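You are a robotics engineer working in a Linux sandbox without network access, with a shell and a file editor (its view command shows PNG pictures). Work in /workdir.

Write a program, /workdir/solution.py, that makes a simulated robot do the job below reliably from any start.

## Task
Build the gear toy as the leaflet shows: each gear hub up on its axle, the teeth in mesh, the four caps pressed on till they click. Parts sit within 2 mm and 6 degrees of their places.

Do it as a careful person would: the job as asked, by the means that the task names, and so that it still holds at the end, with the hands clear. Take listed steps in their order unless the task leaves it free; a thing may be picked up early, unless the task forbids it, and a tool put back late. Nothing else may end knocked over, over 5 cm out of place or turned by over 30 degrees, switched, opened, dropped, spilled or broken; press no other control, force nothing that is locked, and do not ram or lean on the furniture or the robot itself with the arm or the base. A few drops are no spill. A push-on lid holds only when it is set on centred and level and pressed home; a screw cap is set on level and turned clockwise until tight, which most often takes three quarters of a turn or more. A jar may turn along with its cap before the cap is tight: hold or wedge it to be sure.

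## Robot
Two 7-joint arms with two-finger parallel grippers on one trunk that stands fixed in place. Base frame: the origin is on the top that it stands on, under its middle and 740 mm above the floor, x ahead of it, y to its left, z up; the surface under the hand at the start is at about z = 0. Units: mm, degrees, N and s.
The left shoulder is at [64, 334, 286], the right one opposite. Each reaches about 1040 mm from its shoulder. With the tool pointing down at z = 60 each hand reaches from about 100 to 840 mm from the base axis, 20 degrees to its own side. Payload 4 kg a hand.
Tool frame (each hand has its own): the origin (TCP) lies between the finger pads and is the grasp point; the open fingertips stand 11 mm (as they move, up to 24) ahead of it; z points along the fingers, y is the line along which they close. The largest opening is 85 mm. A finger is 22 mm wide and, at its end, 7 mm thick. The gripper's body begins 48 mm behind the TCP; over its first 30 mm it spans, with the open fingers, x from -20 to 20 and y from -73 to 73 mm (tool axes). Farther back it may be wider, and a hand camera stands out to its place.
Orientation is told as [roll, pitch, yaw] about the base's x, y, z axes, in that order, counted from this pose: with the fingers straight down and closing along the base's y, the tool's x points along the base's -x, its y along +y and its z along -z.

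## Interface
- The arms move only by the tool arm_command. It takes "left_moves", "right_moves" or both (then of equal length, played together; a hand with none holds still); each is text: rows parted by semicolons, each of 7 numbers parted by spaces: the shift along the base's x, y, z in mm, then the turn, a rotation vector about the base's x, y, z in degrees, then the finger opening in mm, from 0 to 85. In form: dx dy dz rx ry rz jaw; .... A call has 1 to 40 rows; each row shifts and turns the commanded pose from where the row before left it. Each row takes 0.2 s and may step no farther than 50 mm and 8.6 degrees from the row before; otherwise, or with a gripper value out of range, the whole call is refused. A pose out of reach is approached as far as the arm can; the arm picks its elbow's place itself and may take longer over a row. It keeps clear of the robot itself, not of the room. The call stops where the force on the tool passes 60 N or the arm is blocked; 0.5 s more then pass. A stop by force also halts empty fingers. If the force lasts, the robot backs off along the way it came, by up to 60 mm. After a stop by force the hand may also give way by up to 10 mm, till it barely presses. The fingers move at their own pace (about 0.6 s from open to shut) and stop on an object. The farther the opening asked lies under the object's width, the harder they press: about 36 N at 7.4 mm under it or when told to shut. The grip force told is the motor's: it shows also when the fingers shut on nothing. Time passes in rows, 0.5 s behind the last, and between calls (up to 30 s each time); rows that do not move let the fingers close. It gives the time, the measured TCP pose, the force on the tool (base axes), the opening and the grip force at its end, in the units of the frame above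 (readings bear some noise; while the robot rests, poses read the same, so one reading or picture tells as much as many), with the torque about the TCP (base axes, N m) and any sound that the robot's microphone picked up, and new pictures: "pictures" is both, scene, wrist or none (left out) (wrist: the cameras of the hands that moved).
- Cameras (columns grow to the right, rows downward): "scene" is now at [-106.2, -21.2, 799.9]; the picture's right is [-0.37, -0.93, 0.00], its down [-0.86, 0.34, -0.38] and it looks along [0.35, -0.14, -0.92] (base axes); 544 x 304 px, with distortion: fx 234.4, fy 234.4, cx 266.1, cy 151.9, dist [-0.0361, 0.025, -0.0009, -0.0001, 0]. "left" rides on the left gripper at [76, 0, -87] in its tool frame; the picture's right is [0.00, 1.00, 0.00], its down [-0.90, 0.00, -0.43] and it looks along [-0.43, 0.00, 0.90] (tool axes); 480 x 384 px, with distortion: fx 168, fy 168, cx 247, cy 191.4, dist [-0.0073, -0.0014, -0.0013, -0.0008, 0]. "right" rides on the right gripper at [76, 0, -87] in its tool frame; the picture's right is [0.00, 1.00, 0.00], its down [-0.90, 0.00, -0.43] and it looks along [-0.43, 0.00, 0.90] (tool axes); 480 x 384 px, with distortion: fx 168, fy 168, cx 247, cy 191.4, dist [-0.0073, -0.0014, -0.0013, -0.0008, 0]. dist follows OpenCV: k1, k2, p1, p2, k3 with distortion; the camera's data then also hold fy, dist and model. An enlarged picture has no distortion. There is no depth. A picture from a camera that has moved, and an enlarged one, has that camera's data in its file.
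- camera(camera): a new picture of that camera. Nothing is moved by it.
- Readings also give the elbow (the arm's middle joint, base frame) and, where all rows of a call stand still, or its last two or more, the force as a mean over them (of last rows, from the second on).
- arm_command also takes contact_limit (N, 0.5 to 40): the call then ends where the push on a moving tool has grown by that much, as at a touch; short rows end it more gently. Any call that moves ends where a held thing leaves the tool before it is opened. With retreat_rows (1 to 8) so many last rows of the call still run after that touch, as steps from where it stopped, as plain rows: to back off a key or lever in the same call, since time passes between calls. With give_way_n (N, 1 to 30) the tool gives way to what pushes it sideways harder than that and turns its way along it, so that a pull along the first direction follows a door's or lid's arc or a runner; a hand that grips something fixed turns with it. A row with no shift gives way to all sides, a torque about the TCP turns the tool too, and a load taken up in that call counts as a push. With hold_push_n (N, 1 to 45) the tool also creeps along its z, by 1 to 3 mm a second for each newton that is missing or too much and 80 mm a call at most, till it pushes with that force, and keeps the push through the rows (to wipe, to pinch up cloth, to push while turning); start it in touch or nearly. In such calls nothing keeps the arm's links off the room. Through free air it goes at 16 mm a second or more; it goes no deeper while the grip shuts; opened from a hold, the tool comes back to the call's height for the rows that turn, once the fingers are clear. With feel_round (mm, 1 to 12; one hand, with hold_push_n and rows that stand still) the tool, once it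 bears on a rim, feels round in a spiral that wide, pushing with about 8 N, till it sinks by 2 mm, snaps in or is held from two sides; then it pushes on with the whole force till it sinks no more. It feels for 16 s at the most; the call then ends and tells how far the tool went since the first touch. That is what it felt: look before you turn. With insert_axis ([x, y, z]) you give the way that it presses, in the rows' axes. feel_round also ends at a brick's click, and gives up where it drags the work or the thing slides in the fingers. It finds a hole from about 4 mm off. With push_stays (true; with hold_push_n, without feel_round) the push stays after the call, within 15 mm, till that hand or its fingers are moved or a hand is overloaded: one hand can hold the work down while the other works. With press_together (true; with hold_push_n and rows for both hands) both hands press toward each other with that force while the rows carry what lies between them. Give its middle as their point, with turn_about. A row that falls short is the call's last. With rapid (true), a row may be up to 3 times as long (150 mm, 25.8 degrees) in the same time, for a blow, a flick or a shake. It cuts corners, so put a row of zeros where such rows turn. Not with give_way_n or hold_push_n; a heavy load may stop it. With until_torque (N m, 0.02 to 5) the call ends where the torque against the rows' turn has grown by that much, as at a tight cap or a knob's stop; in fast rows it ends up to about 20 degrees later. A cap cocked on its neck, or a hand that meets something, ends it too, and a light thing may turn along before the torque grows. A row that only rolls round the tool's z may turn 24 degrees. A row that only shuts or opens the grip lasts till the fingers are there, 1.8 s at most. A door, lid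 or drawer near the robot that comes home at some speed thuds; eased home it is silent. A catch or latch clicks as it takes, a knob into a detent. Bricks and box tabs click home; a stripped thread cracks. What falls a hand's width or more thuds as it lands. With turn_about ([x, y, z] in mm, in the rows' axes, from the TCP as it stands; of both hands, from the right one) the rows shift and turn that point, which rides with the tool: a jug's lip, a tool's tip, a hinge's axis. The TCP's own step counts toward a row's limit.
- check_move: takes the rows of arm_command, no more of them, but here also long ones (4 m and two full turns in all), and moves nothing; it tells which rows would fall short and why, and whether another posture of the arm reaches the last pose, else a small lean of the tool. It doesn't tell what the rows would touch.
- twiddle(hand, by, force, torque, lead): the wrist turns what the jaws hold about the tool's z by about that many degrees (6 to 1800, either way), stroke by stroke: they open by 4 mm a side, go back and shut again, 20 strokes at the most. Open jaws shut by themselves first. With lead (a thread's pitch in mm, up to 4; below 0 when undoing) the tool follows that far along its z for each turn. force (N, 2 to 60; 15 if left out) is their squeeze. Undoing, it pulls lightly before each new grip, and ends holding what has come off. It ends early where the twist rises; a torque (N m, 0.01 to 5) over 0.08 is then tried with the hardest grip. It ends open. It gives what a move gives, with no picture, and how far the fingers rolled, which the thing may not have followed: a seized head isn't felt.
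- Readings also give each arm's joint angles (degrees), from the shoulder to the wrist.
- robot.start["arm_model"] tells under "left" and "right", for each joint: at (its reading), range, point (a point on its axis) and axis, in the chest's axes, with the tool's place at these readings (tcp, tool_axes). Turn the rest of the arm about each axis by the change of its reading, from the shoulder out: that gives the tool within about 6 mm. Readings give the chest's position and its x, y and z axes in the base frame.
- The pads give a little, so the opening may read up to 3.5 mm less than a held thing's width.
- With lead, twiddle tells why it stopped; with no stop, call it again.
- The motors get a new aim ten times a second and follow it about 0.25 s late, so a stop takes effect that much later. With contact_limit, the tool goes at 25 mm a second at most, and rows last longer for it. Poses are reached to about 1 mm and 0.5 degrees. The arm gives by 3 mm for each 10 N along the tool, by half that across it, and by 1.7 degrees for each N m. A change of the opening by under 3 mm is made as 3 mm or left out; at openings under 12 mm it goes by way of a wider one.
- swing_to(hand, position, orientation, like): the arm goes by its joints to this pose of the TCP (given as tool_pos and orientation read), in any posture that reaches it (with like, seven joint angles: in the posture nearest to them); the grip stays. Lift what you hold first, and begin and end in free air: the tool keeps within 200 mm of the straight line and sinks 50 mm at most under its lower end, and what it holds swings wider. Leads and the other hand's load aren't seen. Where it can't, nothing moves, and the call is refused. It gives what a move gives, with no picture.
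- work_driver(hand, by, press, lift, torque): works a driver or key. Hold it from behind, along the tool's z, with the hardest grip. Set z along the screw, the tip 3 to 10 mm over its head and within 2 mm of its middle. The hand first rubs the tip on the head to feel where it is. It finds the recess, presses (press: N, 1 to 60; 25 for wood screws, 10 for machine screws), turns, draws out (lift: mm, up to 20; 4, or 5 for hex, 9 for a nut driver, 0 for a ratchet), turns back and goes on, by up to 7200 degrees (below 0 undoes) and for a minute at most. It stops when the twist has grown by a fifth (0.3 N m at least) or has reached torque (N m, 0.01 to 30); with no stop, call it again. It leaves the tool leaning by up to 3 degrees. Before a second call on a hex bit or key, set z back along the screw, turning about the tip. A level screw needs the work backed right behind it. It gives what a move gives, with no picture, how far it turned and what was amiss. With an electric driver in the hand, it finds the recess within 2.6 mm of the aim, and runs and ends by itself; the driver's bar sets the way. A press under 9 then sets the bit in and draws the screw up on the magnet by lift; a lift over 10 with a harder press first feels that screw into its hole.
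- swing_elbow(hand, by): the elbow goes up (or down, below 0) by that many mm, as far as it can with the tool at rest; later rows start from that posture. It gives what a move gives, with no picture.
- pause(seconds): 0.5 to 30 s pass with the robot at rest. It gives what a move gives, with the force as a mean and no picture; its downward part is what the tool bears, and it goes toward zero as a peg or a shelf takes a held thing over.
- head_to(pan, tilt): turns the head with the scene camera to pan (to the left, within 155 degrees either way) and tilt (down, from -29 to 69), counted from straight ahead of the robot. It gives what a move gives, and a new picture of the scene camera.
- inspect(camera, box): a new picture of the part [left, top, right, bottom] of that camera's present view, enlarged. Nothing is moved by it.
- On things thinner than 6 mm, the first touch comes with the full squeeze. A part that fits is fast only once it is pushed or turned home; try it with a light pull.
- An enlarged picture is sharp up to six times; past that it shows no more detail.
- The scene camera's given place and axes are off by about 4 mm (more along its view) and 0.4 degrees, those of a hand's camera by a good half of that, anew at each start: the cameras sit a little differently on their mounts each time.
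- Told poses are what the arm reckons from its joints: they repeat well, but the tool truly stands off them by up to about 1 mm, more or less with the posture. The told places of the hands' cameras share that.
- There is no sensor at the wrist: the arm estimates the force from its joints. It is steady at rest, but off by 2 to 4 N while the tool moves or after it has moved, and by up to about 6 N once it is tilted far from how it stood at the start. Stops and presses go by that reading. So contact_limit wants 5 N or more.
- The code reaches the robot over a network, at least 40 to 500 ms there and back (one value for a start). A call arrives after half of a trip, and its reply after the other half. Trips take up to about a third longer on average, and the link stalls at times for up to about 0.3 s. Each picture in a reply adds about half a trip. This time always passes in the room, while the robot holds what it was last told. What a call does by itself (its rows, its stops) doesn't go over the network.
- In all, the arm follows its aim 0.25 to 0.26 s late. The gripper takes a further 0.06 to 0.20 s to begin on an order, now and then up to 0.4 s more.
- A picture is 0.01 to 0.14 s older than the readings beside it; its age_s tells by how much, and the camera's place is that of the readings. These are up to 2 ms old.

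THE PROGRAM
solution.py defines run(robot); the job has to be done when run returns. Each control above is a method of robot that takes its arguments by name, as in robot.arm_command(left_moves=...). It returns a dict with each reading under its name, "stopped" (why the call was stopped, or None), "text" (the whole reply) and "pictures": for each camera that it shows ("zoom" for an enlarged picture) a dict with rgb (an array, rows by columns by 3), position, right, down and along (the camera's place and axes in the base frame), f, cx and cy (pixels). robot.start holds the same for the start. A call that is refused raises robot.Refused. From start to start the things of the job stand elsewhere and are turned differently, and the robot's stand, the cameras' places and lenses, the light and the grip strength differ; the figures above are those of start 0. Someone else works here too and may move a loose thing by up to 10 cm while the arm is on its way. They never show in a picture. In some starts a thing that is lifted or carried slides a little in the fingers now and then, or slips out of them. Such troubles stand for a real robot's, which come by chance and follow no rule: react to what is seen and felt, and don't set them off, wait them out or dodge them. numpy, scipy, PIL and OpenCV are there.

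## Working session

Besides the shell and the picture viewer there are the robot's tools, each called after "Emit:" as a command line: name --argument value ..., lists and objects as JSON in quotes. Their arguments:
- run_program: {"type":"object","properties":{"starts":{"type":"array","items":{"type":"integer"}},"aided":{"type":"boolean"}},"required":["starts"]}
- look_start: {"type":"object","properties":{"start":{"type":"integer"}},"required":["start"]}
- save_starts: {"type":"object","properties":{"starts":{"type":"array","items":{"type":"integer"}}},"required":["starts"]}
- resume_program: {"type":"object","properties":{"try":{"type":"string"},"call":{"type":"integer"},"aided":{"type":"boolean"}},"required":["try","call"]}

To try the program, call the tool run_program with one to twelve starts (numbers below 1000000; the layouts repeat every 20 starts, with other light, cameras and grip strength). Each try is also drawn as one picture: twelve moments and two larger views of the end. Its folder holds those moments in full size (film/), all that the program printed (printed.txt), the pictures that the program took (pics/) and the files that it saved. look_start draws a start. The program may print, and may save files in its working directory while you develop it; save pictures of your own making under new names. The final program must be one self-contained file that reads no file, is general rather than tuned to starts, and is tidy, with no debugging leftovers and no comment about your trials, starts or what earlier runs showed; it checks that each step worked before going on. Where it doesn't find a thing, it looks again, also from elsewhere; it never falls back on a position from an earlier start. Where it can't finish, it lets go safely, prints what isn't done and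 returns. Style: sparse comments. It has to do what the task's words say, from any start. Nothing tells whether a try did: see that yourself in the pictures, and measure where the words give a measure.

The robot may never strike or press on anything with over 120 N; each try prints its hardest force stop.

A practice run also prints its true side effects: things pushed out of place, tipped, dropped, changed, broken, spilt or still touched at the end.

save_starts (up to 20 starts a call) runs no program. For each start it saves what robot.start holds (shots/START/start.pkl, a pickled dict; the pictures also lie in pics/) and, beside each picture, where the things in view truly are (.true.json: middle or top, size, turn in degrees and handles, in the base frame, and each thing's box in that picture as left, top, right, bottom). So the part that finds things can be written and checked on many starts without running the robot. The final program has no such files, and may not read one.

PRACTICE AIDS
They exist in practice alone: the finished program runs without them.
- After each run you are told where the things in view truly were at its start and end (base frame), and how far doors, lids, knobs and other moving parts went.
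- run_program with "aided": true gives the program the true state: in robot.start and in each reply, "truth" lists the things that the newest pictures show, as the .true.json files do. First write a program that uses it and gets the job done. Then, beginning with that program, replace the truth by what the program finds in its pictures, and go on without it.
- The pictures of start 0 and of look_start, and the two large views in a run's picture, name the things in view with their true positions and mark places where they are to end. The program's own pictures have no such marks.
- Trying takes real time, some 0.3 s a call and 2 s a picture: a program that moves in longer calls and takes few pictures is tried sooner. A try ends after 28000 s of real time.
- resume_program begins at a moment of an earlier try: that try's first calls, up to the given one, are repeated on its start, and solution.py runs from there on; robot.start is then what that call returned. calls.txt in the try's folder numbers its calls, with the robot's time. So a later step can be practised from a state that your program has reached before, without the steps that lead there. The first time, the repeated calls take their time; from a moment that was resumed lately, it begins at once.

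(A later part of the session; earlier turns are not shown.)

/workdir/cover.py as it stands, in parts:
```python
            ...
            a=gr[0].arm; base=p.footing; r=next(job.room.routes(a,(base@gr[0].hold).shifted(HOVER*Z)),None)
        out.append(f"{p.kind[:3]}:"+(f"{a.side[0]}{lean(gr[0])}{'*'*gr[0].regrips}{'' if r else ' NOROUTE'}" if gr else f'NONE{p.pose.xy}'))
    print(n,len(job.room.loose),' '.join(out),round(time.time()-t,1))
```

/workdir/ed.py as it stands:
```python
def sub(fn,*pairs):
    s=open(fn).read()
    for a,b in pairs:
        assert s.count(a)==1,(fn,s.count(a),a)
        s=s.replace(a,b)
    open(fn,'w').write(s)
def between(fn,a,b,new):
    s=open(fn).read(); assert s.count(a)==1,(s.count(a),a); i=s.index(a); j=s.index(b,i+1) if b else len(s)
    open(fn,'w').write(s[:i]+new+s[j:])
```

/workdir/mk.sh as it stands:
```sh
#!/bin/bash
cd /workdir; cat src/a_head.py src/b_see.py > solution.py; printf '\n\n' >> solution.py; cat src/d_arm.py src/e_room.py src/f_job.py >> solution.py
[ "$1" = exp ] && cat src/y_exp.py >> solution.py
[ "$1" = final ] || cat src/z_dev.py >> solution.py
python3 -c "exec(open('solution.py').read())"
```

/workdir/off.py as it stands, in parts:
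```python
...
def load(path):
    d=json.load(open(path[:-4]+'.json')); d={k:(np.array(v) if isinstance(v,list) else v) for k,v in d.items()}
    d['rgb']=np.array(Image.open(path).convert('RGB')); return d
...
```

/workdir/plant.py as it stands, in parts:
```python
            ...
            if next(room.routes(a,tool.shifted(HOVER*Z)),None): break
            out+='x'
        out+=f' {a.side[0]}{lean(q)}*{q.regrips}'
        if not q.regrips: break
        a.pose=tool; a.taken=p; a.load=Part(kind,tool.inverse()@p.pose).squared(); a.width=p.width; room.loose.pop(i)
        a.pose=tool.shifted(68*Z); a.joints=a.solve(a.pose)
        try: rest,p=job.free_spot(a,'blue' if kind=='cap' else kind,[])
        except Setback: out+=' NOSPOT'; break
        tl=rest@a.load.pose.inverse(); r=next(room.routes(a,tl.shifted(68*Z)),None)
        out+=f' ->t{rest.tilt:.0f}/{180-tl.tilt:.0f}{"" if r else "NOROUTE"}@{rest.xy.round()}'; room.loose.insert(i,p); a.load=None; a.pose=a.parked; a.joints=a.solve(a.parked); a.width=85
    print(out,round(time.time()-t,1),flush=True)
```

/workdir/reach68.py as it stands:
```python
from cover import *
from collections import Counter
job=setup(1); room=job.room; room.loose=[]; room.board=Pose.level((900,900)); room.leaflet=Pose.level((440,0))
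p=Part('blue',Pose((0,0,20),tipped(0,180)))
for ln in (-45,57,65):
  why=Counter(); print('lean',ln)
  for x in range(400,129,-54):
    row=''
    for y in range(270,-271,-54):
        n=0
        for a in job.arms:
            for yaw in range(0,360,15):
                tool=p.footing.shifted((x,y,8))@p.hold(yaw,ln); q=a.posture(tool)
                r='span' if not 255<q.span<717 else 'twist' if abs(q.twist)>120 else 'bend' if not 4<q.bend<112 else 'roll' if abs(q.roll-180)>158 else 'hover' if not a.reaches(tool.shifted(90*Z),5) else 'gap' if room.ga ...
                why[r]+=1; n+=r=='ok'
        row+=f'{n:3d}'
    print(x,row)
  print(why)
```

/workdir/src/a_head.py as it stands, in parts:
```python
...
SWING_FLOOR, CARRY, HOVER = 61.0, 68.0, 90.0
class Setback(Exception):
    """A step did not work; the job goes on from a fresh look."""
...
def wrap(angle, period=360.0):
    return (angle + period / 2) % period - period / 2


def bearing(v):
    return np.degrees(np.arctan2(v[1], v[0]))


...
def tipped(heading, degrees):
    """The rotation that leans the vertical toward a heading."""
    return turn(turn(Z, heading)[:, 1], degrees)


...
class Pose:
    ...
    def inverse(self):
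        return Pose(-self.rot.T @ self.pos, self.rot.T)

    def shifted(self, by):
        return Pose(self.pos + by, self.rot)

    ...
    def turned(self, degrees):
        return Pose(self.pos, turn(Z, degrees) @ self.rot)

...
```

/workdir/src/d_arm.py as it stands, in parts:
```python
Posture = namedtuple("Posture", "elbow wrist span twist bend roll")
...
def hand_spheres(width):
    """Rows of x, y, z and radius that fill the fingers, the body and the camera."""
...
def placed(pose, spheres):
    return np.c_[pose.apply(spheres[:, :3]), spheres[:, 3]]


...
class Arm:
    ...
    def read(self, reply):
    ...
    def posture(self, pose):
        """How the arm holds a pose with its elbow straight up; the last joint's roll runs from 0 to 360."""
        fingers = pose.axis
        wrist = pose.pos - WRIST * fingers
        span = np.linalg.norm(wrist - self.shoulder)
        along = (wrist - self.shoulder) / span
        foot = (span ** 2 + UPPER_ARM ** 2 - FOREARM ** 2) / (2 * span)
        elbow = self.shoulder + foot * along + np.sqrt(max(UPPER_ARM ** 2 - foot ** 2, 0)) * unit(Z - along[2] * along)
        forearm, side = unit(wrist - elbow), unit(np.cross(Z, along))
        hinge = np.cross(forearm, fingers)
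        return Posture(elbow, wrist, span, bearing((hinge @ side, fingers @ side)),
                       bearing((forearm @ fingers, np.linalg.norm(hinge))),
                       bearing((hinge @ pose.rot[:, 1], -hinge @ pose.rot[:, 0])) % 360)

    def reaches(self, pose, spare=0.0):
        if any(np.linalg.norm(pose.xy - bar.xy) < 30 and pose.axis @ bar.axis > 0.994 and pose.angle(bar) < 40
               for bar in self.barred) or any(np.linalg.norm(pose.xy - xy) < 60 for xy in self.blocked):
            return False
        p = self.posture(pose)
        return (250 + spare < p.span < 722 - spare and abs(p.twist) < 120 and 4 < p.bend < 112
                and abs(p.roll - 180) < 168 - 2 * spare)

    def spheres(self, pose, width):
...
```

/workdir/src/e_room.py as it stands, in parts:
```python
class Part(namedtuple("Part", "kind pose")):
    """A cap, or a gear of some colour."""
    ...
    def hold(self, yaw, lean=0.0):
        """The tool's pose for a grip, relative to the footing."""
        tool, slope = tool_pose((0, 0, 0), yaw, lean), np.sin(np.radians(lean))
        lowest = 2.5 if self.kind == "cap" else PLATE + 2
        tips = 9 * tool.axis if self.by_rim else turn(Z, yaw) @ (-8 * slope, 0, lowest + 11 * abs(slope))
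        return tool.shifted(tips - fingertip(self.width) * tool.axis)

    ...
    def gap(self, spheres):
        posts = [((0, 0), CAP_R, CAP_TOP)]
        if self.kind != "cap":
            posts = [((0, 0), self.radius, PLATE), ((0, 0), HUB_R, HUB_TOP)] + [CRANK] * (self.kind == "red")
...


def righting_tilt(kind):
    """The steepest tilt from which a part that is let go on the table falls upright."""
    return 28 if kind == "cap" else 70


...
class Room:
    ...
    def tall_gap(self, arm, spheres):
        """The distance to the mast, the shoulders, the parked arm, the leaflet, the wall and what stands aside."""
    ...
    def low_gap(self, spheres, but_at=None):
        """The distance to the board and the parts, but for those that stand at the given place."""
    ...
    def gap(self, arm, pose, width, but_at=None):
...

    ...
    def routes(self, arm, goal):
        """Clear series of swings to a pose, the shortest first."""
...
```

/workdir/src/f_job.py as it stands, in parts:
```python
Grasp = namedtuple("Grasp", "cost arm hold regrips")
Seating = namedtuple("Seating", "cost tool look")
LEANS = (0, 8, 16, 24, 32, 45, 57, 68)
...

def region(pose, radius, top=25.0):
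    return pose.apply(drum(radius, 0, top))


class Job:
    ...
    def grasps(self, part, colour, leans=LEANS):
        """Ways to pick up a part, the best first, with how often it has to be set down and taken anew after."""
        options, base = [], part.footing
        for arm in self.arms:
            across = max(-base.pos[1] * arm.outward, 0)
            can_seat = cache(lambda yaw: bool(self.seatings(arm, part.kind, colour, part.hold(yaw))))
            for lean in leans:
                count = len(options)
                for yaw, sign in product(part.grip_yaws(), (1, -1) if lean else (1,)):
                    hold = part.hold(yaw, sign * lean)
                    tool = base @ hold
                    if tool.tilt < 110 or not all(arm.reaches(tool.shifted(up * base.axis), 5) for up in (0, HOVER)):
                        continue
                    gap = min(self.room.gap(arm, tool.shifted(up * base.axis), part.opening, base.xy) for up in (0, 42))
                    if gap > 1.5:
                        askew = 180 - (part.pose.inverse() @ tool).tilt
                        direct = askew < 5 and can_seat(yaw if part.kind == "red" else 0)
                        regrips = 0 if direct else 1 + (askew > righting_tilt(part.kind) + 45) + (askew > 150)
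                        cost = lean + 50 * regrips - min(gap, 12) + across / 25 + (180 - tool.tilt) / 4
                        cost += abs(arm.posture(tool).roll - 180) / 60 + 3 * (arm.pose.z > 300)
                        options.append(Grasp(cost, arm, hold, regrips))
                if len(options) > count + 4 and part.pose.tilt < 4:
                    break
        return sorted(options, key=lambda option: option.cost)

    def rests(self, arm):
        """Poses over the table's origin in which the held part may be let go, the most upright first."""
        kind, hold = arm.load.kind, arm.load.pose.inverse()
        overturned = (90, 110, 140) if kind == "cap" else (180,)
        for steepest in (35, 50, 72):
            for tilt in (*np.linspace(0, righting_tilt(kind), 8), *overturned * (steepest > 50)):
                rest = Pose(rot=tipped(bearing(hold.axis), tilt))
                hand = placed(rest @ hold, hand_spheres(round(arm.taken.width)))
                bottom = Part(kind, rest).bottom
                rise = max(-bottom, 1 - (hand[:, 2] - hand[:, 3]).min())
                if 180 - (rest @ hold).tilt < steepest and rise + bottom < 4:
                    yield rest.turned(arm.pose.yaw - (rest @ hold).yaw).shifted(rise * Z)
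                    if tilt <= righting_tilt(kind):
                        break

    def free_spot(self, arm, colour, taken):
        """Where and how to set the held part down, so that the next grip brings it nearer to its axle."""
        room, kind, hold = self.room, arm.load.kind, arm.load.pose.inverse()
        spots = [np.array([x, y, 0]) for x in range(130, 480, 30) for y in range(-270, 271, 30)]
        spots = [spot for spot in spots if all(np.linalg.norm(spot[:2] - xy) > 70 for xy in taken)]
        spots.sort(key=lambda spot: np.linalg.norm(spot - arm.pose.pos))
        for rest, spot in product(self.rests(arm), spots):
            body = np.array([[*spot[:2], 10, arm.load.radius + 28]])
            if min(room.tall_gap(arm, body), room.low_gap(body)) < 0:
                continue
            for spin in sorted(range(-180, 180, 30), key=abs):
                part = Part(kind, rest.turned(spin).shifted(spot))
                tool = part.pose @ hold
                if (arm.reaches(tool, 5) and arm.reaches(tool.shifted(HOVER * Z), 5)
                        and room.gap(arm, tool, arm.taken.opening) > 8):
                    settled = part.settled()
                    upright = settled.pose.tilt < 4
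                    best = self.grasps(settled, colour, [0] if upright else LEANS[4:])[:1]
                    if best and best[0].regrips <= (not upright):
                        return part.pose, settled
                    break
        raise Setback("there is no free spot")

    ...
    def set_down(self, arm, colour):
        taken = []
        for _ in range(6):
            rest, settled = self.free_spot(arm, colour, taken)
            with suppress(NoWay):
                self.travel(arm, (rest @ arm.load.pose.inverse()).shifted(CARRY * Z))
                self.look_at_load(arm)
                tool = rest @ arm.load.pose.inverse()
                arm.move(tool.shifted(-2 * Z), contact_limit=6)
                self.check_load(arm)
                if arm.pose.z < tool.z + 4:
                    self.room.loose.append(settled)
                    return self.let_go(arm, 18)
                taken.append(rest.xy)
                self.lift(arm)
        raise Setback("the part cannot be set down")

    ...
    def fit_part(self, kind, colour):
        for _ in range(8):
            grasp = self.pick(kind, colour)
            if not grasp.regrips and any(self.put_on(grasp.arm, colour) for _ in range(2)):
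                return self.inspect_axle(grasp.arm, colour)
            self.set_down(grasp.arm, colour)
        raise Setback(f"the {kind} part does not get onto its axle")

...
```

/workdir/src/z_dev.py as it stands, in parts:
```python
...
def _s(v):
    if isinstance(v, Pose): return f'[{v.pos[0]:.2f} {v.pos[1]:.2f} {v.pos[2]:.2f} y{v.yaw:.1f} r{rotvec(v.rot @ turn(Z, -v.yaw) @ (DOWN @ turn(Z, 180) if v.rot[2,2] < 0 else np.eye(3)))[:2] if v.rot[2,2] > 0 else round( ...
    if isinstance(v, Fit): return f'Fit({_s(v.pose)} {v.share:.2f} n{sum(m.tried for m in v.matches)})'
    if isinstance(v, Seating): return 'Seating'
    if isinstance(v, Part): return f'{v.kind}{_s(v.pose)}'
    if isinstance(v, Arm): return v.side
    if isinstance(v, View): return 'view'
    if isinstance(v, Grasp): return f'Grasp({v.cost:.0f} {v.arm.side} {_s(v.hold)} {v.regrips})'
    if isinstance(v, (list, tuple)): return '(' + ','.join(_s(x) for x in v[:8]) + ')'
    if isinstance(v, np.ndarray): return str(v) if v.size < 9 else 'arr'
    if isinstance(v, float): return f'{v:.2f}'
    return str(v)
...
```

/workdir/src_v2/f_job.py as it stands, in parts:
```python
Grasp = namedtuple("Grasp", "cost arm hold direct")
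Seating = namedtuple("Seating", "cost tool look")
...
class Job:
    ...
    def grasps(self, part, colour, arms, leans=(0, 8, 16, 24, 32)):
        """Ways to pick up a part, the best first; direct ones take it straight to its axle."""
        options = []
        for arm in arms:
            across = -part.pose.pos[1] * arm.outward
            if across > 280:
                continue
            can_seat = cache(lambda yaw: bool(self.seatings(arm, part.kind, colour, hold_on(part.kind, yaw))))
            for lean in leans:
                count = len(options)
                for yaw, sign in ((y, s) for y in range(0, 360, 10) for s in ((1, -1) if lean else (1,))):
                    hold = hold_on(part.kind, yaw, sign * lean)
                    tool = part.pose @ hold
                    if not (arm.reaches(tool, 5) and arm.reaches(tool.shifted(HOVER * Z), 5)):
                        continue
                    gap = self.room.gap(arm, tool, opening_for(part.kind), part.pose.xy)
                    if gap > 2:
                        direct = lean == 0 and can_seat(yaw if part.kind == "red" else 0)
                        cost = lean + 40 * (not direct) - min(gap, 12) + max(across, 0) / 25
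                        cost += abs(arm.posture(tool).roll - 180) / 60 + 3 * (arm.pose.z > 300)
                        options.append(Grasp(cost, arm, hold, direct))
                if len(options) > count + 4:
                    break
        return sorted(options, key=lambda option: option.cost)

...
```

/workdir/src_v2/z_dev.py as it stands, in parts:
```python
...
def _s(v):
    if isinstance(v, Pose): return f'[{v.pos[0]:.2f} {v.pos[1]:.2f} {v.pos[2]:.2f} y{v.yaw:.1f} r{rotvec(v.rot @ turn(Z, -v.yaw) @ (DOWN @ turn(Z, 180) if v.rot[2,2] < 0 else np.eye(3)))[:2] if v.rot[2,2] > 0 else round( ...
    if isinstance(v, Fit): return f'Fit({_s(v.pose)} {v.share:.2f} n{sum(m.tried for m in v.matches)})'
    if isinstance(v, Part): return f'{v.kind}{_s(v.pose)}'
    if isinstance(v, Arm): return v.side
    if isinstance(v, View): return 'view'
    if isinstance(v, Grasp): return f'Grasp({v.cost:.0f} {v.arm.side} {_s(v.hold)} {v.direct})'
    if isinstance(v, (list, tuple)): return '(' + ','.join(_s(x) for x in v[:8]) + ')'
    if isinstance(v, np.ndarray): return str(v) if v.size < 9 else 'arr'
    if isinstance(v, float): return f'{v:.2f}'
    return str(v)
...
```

```bash
cd /workdir && python3 - <<'E'
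exec(open('ed.py').read())
F='src/f_job.py'; E_='src/e_room.py'; D='src/d_arm.py'
between(D,"        return Posture(elbow, wrist, span,","    def reaches(",'''        twist, bend = bearing((hinge @ side, fingers @ side)), bearing((forearm @ fingers, np.linalg.norm(hinge)))
        roll = bearing((hinge @ pose.rot[:, 1], -hinge @ pose.rot[:, 0]))
        # A steeply leaning hand whose last joint would be near its stop has the wrist bent the other way.
        if pose.tilt < 140 and abs(roll) < 60 and abs(twist) > 30:
            twist, bend, roll = wrap(twist + 180), -bend, roll + 180
        return Posture(elbow, wrist, span, twist, bend, roll % 360)

''')
sub(D,("""        return (250 + spare < p.span < 722 - spare and abs(p.twist) < 120 and 4 < p.bend < 112
                and abs(p.roll - 180) < 168 - 2 * spare)
""","""        return (250 + spare < p.span < 722 - spare and abs(wrap(p.twist + 180 * (p.bend < 0))) < 120
                and 4 < abs(p.bend) < 112 and abs(p.roll - 180) < 168 - 2 * spare)
"""))
between(F,"    def rests(self","    def free_spot(","")
sub(F,("def region(",'''def rests(kind, hold, width):
    """Poses over the origin in which a held part may be let go on the table, with the hand least steep first."""
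    overturned = (90, 110, 140) if kind == "cap" else (180,)
    for steepest in (35, 50, 72):
        for tilt in (*np.linspace(0, righting_tilt(kind), 8), *overturned * (steepest > 50)):
            rest = Pose(rot=tipped(bearing(hold.axis), tilt))
            if (rest @ hold).tilt > 180 - steepest:
                hand, bottom = placed(rest @ hold, hand_spheres(round(width))), Part(kind, rest).bottom
                rise = max(-bottom, 1 - (hand[:, 2] - hand[:, 3]).min())
                if rise + bottom < 4:
                    yield rest.shifted(rise * Z)
                    if tilt <= righting_tilt(kind):
                        break


def regrips(part, hold):
    """How often a part that is gripped so has to be set down and taken anew till it stands upright."""
    rest = next(rests(part.kind, part.pose.inverse() @ part.footing @ hold, part.width), None)
    return 4 if rest is None else 1 + (rest.tilt > 80) + (rest.tilt > 130)


def region('''),
("""                        askew = 180 - (part.pose.inverse() @ tool).tilt
                        direct = askew < 5 and can_seat(yaw if part.kind == "red" else 0)
                        regrips = 0 if direct else 1 + (askew > righting_tilt(part.kind) + 45) + (askew > 150)
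                        cost = lean + 50 * regrips - min(gap, 12) + across / 25 + (180 - tool.tilt) / 4
""","""                        straight = (part.pose.inverse() @ tool).tilt > 175
                        count = 0 if straight and can_seat(yaw if part.kind == "red" else 0) else regrips(part, hold)
                        cost = lean + 70 * count - min(gap, 12) + across / 25 + (180 - tool.tilt) / 4
"""),("Grasp(cost, arm, hold, regrips))","Grasp(cost, arm, hold, count))"),("                count = len(options)\n","                before = len(options)\n"),("len(options) > count + 4","len(options) > before + 4"))
between(F,"        for rest, spot in product(self.rests(arm), spots):","        raise Setback(\"there is no free spot\")",'''        bodies = (np.array([[*spot[:2], 10, arm.load.radius + 28]]) for spot in spots)
        spots = [spot for spot, body in zip(spots, bodies) if min(room.tall_gap(arm, body), room.low_gap(body)) > 0]
        for rest, spot in product(rests(kind, hold, arm.taken.width), spots):
            for spin in sorted(range(-180, 180, 20), key=abs):
                part = Part(kind, rest.turned(arm.pose.yaw - (rest @ hold).yaw + spin).shifted(spot))
                tool = part.pose @ hold
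                if (arm.reaches(tool, 5) and arm.reaches(tool.shifted(HOVER * Z), 5)
                        and room.gap(arm, tool, arm.taken.opening) > 8):
                    settled = part.settled()
                    upright = settled.pose.tilt < 4
                    best = self.grasps(settled, colour, [0] if upright else LEANS[4:])[:1]
                    if best and best[0].regrips <= (not upright):
                        return part.pose, settled
                    break
''')
E
./mk.sh; sed -i "s/abs(q.twist)>120/abs(wrap(q.twist+180*(q.bend<0)))>120/; s/not 4<q.bend<112/not 4<abs(q.bend)<112/" reach68.py; python3 reach68.py | tail -8; (python3 plant.py 1 12 > /tmp/p1 & python3 plant.py 2 12 > /tmp/p2; wait); cat /tmp/p1 /tmp/p2
```

```text
lean 65
400   3  4  4  7  8  8  8  7  4  4  3
346   7  6  6  8 10 12 10  7  6  6  7
292   6  5  7  7  6  6  6  7  7  5  6
238   4  3  7  7  7  6  7  7  7  3  4
184   3  4  6  7  6  6  6  7  6  4  3
130   5  6 13 13 10 10 10 13 13  6  5
Counter({'span': 979, 'gap': 753, 'roll': 566, 'ok': 437, 'twist': 212, 'bend': 123, 'hover': 98})
9 yellow 180 [ 311. -125.]: r45*1 ->t70/65@[ 310. -120.] r0*0 3.0
19 blue 180 [194. 304.]: l45*1 ->t70/65@[250. 270.] r0*0 2.0
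17 red 155 [ 380. -117.]: r16*1 ->t70/69@[ 370. -120.] r0*0 1.1
16 yellow 180 [ 84. 104.]:xxx r45*1 ->t70/65NOROUTE@[ 130. -120.] l0*0 6.5
17 blue 180 [463.  26.]: l45*1 ->t70/65@[460.  30.] l0*0 3.0
10 red 155 [ 137. -150.]: r16*1 ->t70/69@[ 130. -150.] l0*0 0.8
2 red 155 [ 197. -237.]: l16*1 ->t70/69@[ 190. -240.] l0*0 0.9
2 green 180 [382. 261.]: l45*1 ->t70/65NOROUTE@[370. 270.] l0*0 3.7
0 blue 180 [324. 120.]: l45*1 ->t70/65@[340. 120.] l0*0 2.8
5 cap 180.0 [263. 353.]: l16*2 ->t110/54@[370. 270.] l0*1 NOSPOT 3.9
1 blue 180 [250. 281.]: l45*1 ->t70/65@[250. 270.] r0*0 2.4
10 blue 180 [235. 279.]: l45*1 ->t70/65@[220. 270.] r0*0 2.4
16 cap 90.0 [284. 247.]: l8*1 ->t12/70NOROUTE@[160. -90.] r0*0 2.2
5 red 155 [ 423. -306.]: r16*1 ->t70/69@[ 430. -270.] r0*0 0.7
16 blue 180 [ 93. 219.]:x l45*1 ->t70/65NOROUTE@[ 130. -120.] l0*0 4.0
3 yellow 131 [ 258. -231.]: l0*1 ->t60/71NOROUTE@[ 160. -240.] l0*0 2.2
6 yellow 131 [ 477. -163.]: r0*1 ->t60/71@[ 430. -240.] r0*0 1.3
3 blue 180 [402.  95.]: l45*1 ->t70/65NOROUTE@[400.  90.] l0*0 4.2
4 yellow 180 [ 214. -329.]: r45*1 ->t70/65@[ 250. -270.] l0*0 2.3
19 red 155 [467. -54.]: r16*1 ->t70/69@[460. -60.] r0*0 1.5
6 red 155 [453. -58.]: r16*1 ->t70/69@[460. -60.] r0*0 1.4
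10 green 180 [431. -33.]: r45*1 ->t70/65@[430. -30.] r0*0 3.4
18 green 180 [106. 204.]: l45*1 ->t70/65NOROUTE@[190. 240.] r0*0 3.0
9 blue 180 [495. 345.]: l45*1 ->t70/65@[370. 270.] l0*0 2.7
```

```bash
cd /workdir && python3 - <<'E'
exec(open('ed.py').read())
F='src/f_job.py'
between(F,"def rests(","def region(",'''def rests(kind, hold, width):
    """Poses over the origin in which a held part may be let go on the table, as pairs of cost and pose.

    The cost counts the grips that it will still take to stand it upright, its tilt and the hand's."""
    options, overturned = [], (90, 110, 140) if kind == "cap" else (180,)
    for tilt in (*np.linspace(0, righting_tilt(kind), 8), *overturned):
        rest = Pose(rot=tipped(bearing(hold.axis), tilt))
        steep = 180 - (rest @ hold).tilt
        if steep < 72:
            hand, bottom = placed(rest @ hold, hand_spheres(round(width))), Part(kind, rest).bottom
            rise = max(-bottom, 1 - (hand[:, 2] - hand[:, 3]).min())
            if rise + bottom < 4:
                cost = 200 * (tilt > 80) + 60 * (tilt > 130) + min(tilt, 70) / 2 + strain(steep)
                options.append((cost, rest.shifted(rise * Z)))
    return sorted(options, key=lambda option: option[0])


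def strain(steep):
    """What it costs to hold the hand so many degrees off the vertical."""
    return steep / 4 + max(steep - 35, 0) ** 2 / 20


''')
sub(F,("""                        count = 0 if straight and can_seat(yaw if part.kind == "red" else 0) else regrips(part, hold)
                        cost = lean + 70 * count - min(gap, 12) + across / 25 + (180 - tool.tilt) / 4
""","""                        direct = straight and can_seat(yaw if part.kind == "red" else 0)
                        cost = lean / 2 + strain(180 - tool.tilt) - min(gap, 12) + across / 25
                        if not direct:
                            ways = rests(part.kind, part.pose.inverse() @ tool, part.width)
                            cost += 50 + (ways[0][0] if ways else np.inf)
"""),("Grasp(cost, arm, hold, count))","Grasp(cost, arm, hold, direct))"),('"cost arm hold regrips"','"cost arm hold direct"'),
("with how often it has to be set down and taken anew after.","and whether it can then go straight onto its axle."),
("if not grasp.regrips and any(","if grasp.direct and any("),
("for rest, spot in product(rests(kind, hold, arm.taken.width), spots):","for (_, rest), spot in product(rests(kind, hold, arm.taken.width), spots):"),
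("if best and best[0].regrips <= (not upright):","if best and (best[0].direct if upright else best[0].cost < 240):"),
("""        taken = []
        for _ in range(6):""","""        taken = []
        for _ in range(20):"""))
sub('src/z_dev.py',("{v.regrips}","{v.direct}"))
sub('cover.py',("'*'*gr[0].regrips","'*'*(not gr[0].direct)"))
sub('plant.py',("*{q.regrips}'","/{q.cost:.0f}'"),("if not q.regrips","if q.direct"),
("""        try: rest,p=job.free_spot(a,'blue' if kind=='cap' else kind,[])
        except Setback: out+=' NOSPOT'; break
        tl=rest@a.load.pose.inverse(); r=next(room.routes(a,tl.shifted(68*Z)),None)
""","""        try:
          for _ in range(20):
            rest,p=job.free_spot(a,'blue' if kind=='cap' else kind,[])
            tl=rest@a.load.pose.inverse(); r=next(room.routes(a,tl.shifted(68*Z)),None)
            if r: break
            a.barred.append(tl.shifted(68*Z)); out+='y'
        except Setback: out+=' NOSPOT'; break
"""),("            out+='x'","            out+='x'"))
sub(F,("for up in (0, HOVER)):","for up in (0, HOVER)):"),("arm.reaches(tool, 5) and arm.reaches(tool.shifted(HOVER * Z), 5)\n                        and room.gap(arm, tool, arm.taken.opening)","arm.reaches(tool, 5) and arm.reaches(tool.shifted(HOVER * Z), 5)\n                        and room.gap(arm, tool, arm.taken.opening)"))
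E
./mk.sh; (python3 plant.py 1 12 > /tmp/p1 & python3 plant.py 2 12 > /tmp/p2; wait); cat /tmp/p1 /tmp/p2
```

```text
9 yellow 180 [ 311. -125.]: r45/176 ->t70/65@[ 310. -120.] r0/-9 2.8
19 blue 180 [194. 304.]: l45/176 ->t70/65@[250. 270.] r0/2 2.0
17 red 155 [ 380. -117.]: r45/126 ->t70/40@[ 370. -120.] r0/-8 1.0
16 yellow 180 [ 84. 104.]:xxx r45/184y ->t70/65@[ 130. -120.] l0/-4 7.7
17 blue 180 [463.  26.]: l45/178 ->t70/65@[460.  30.] l0/-9 2.8
10 red 155 [ 137. -150.]: r45/126 ->t70/40@[ 130. -150.] l0/-2 0.8
2 red 155 [ 197. -237.]: l24/156 ->t70/61@[ 190. -240.] l0/3 1.3
2 green 180 [382. 261.]: l57/172 ->t70/53@[370. 240.] l0/-9 3.1
0 blue 180 [324. 120.]: l57/172 ->t70/53@[310. 120.] l0/-9 2.8
5 cap 180.0 [263. 353.]: l32/310 ->t110/38@[370. 150.] l24/92 ->t28/38@[370. 120.] r0/-4 2.4
1 blue 180 [250. 281.]: l57/172 ->t70/53@[250. 270.] r0/2 2.6
10 blue 180 [235. 279.]:x l45/176 ->t70/65@[220. 270.] r0/2 4.2
16 cap 90.0 [284. 247.]: l24/83 ->t28/38@[160. -90.] r0/-9 1.1
5 red 155 [ 423. -306.]: r24/144 ->t70/61@[ 430. -270.] r0/-8 0.8
16 blue 180 [ 93. 219.]:x l45/176yyy ->t70/65@[ 130. -120.] l0/-4 7.8
3 yellow 131 [ 258. -231.]: l24/113 ->t70/37@[ 250. -240.] l0/1 0.8
6 yellow 131 [ 477. -163.]: r24/104 ->t70/37@[ 460. -150.] r0/-9 1.2
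3 blue 180 [402.  95.]: l57/172 ->t70/53@[400.  90.] l0/-9 2.9
4 yellow 180 [ 214. -329.]: r45/176 ->t70/65@[ 250. -270.] l0/2 2.3
19 red 155 [467. -54.]: r45/129 ->t70/40@[460. -60.] r0/-9 1.2
6 red 155 [453. -58.]:x r32/132 ->t70/53@[460. -60.] r0/-8 2.4
10 green 180 [431. -33.]: r57/172 ->t70/53@[430. -30.] r0/-9 2.9
18 green 180 [106. 204.]: l45/176yy ->t70/65@[250. 240.] r0/1 5.7
9 blue 180 [495. 345.]: l57/172 ->t70/53@[370. 270.] l0/-9 3.0
```

```bash
cd /workdir && ls && wc -l src/*.py && cat mk.sh && cat src/a_head.py
```

```text
body.py
capt.py
cover.py
cover2.py
ed.py
exlib.py
geart.py
geo.pkl
m1.py
m2.py
mk.sh
mont.py
off.py
pics
plant.py
reach68.py
replay.py
runs
shots
solution.py
src
src_old
src_v2
src_v3
src_v4
start0
stock.py
summ.py
t1.py
t2.py
t3.py
t4.py
t5.py
t6.py
t7.py
t8.py
t9.py
truth.py
tv.py
  145 src/a_head.py
  468 src/b_see.py
  191 src/d_arm.py
  239 src/e_room.py
  678 src/f_job.py
   22 src/y_exp.py
   76 src/z_dev.py
 1819 total
#!/bin/bash
cd /workdir; cat src/a_head.py src/b_see.py > solution.py; printf '\n\n' >> solution.py; cat src/d_arm.py src/e_room.py src/f_job.py >> solution.py
[ "$1" = exp ] && cat src/y_exp.py >> solution.py
[ "$1" = final ] || cat src/z_dev.py >> solution.py
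python3 -c "exec(open('solution.py').read())"
"""Builds the gear toy: red, yellow, blue and green gear in mesh, then the four caps."""
from collections import Counter, namedtuple
from contextlib import suppress
from functools import cache
from itertools import permutations, product

import cv2
import numpy as np
from scipy import ndimage as ndi
from scipy.optimize import least_squares
from scipy.spatial.distance import cdist
from scipy.spatial.transform import Rotation

# The kit, in mm. A part's origin is the middle of its underside.
COLOURS = ("red", "yellow", "blue", "green")
TEETH = {"red": 22, "yellow": 13, "blue": 19, "green": 16}
MODULE, PLATE, HUB_R, HUB_TOP, HOLE_R, HUB_FLATS = 3.0, 6.0, 11.0, 20.0, 4.25, 16
CRANK_AT, CRANK_R, CRANK_TOP = 23.0, 5.5, 33.0
CRANK = (CRANK_AT, 0), CRANK_R, CRANK_TOP
CAP_R, CAP_TOP = 8.5, 17.0
CAP_PROFILE = ((8.5, 0.0), (8.5, 14.0), (5.0, 17.0))
CAP_RESTS = np.array([0, 90, 139.5, 180])
BOARD_HALF, BOARD_TOP, BOARD_CORNER = np.array([112.5, 60.0]), 20.0, 14.0
AXLES = {"red": (-60.6, -5.9), "yellow": (-15.82, 22.08), "blue": (23.75, -5.62), "green": (69.48, 20.78)}
AXLE_R, AXLE_TOP, WASHER_R, SEAT = 4.0, 52.0, 9.15, 22.0
CAP_SEAT = 43.5
LEAFLET_HALF, LEAFLET_DEPTH, LEAFLET_TOP, LEAFLET_LEAN = 210.0, 195.0, 265.0, np.radians(28)

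# The robot.
TIP = 24.0
WRIST = 310.0
UPPER_ARM, FOREARM = 421.0, 314.0
MAST_R, FOOT_R = 35.0, 52.0
DOWN = np.diag([-1.0, 1.0, -1.0])
X, Y, Z = np.eye(3)

# Heights: the lowest that a swing may go, a carried part's underside, and the hand's look from above its grip.
SWING_FLOOR, CARRY, HOVER = 61.0, 68.0, 90.0


class Setback(Exception):
    """A step did not work; the job goes on from a fresh look."""


class NoWay(Setback):
    """An arm does not get to a pose; other poses may do."""


def unit(v):
    return v / np.maximum(np.linalg.norm(v, axis=-1, keepdims=True), 1e-9)


def wrap(angle, period=360.0):
    return (angle + period / 2) % period - period / 2


def bearing(v):
    return np.degrees(np.arctan2(v[1], v[0]))


def turn(axis, degrees=1.0):
    return cv2.Rodrigues(np.radians(degrees) * np.asarray(axis, float))[0]


def tipped(heading, degrees):
    """The rotation that leans the vertical toward a heading."""
    return turn(turn(Z, heading)[:, 1], degrees)


def rotvec(rot):
    return Rotation.from_matrix(rot).as_rotvec(degrees=True)


def ring(radius, z, angles):
    """Points of a level circle, and their counter-clockwise tangents."""
    radius, z, angles = np.broadcast_arrays(radius, z, angles)
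    c, s = np.cos(angles), np.sin(angles)
    return np.stack([radius * c, radius * s, z], -1), np.stack([-s, c, 0 * c], -1)


def around(n):
    return np.linspace(0, 2 * np.pi, n, endpoint=False)


class Pose:
    def __init__(self, pos=(0, 0, 0), rot=np.eye(3)):
        self.pos, self.rot = np.array(pos, float), np.array(rot, float)

    @staticmethod
    def level(xy, z=0.0, yaw=0.0):
        return Pose((xy[0], xy[1], z), turn(Z, yaw))

    def __matmul__(self, other):
        return Pose(self.apply(other.pos), self.rot @ other.rot)

    def apply(self, points):
        return np.asarray(points, float) @ self.rot.T + self.pos

    def inverse(self):
        return Pose(-self.rot.T @ self.pos, self.rot.T)

    def shifted(self, by):
        return Pose(self.pos + by, self.rot)

    def at_height(self, z):
        return Pose((*self.xy, z), self.rot)

    def turned(self, degrees):
        return Pose(self.pos, turn(Z, degrees) @ self.rot)

    def distance(self, other):
        return np.linalg.norm(self.pos - other.pos)

    def angle(self, other):
        return np.linalg.norm(rotvec(self.rot @ other.rot.T))

    @property
    def axis(self):
        return self.rot[:, 2]

    @property
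    def xy(self):
        return self.pos[:2]

    @property
    def z(self):
        return self.pos[2]

    @property
    def yaw(self):
        return bearing(self.rot[:, 0])

    @property
    def tilt(self):
        return np.degrees(np.arccos(np.clip(self.rot[2, 2], -1, 1)))


CAMERA_MOUNT = Pose((75.7, 0, -87.6), turn(Y, -25.5) @ turn(Z, 90))


def tool_pose(pos, yaw, lean=0.0):
    """Fingers down; a positive lean moves the wrist away from the camera's side."""
    return Pose(pos, turn(Z, yaw) @ turn(Y, lean) @ DOWN)
```

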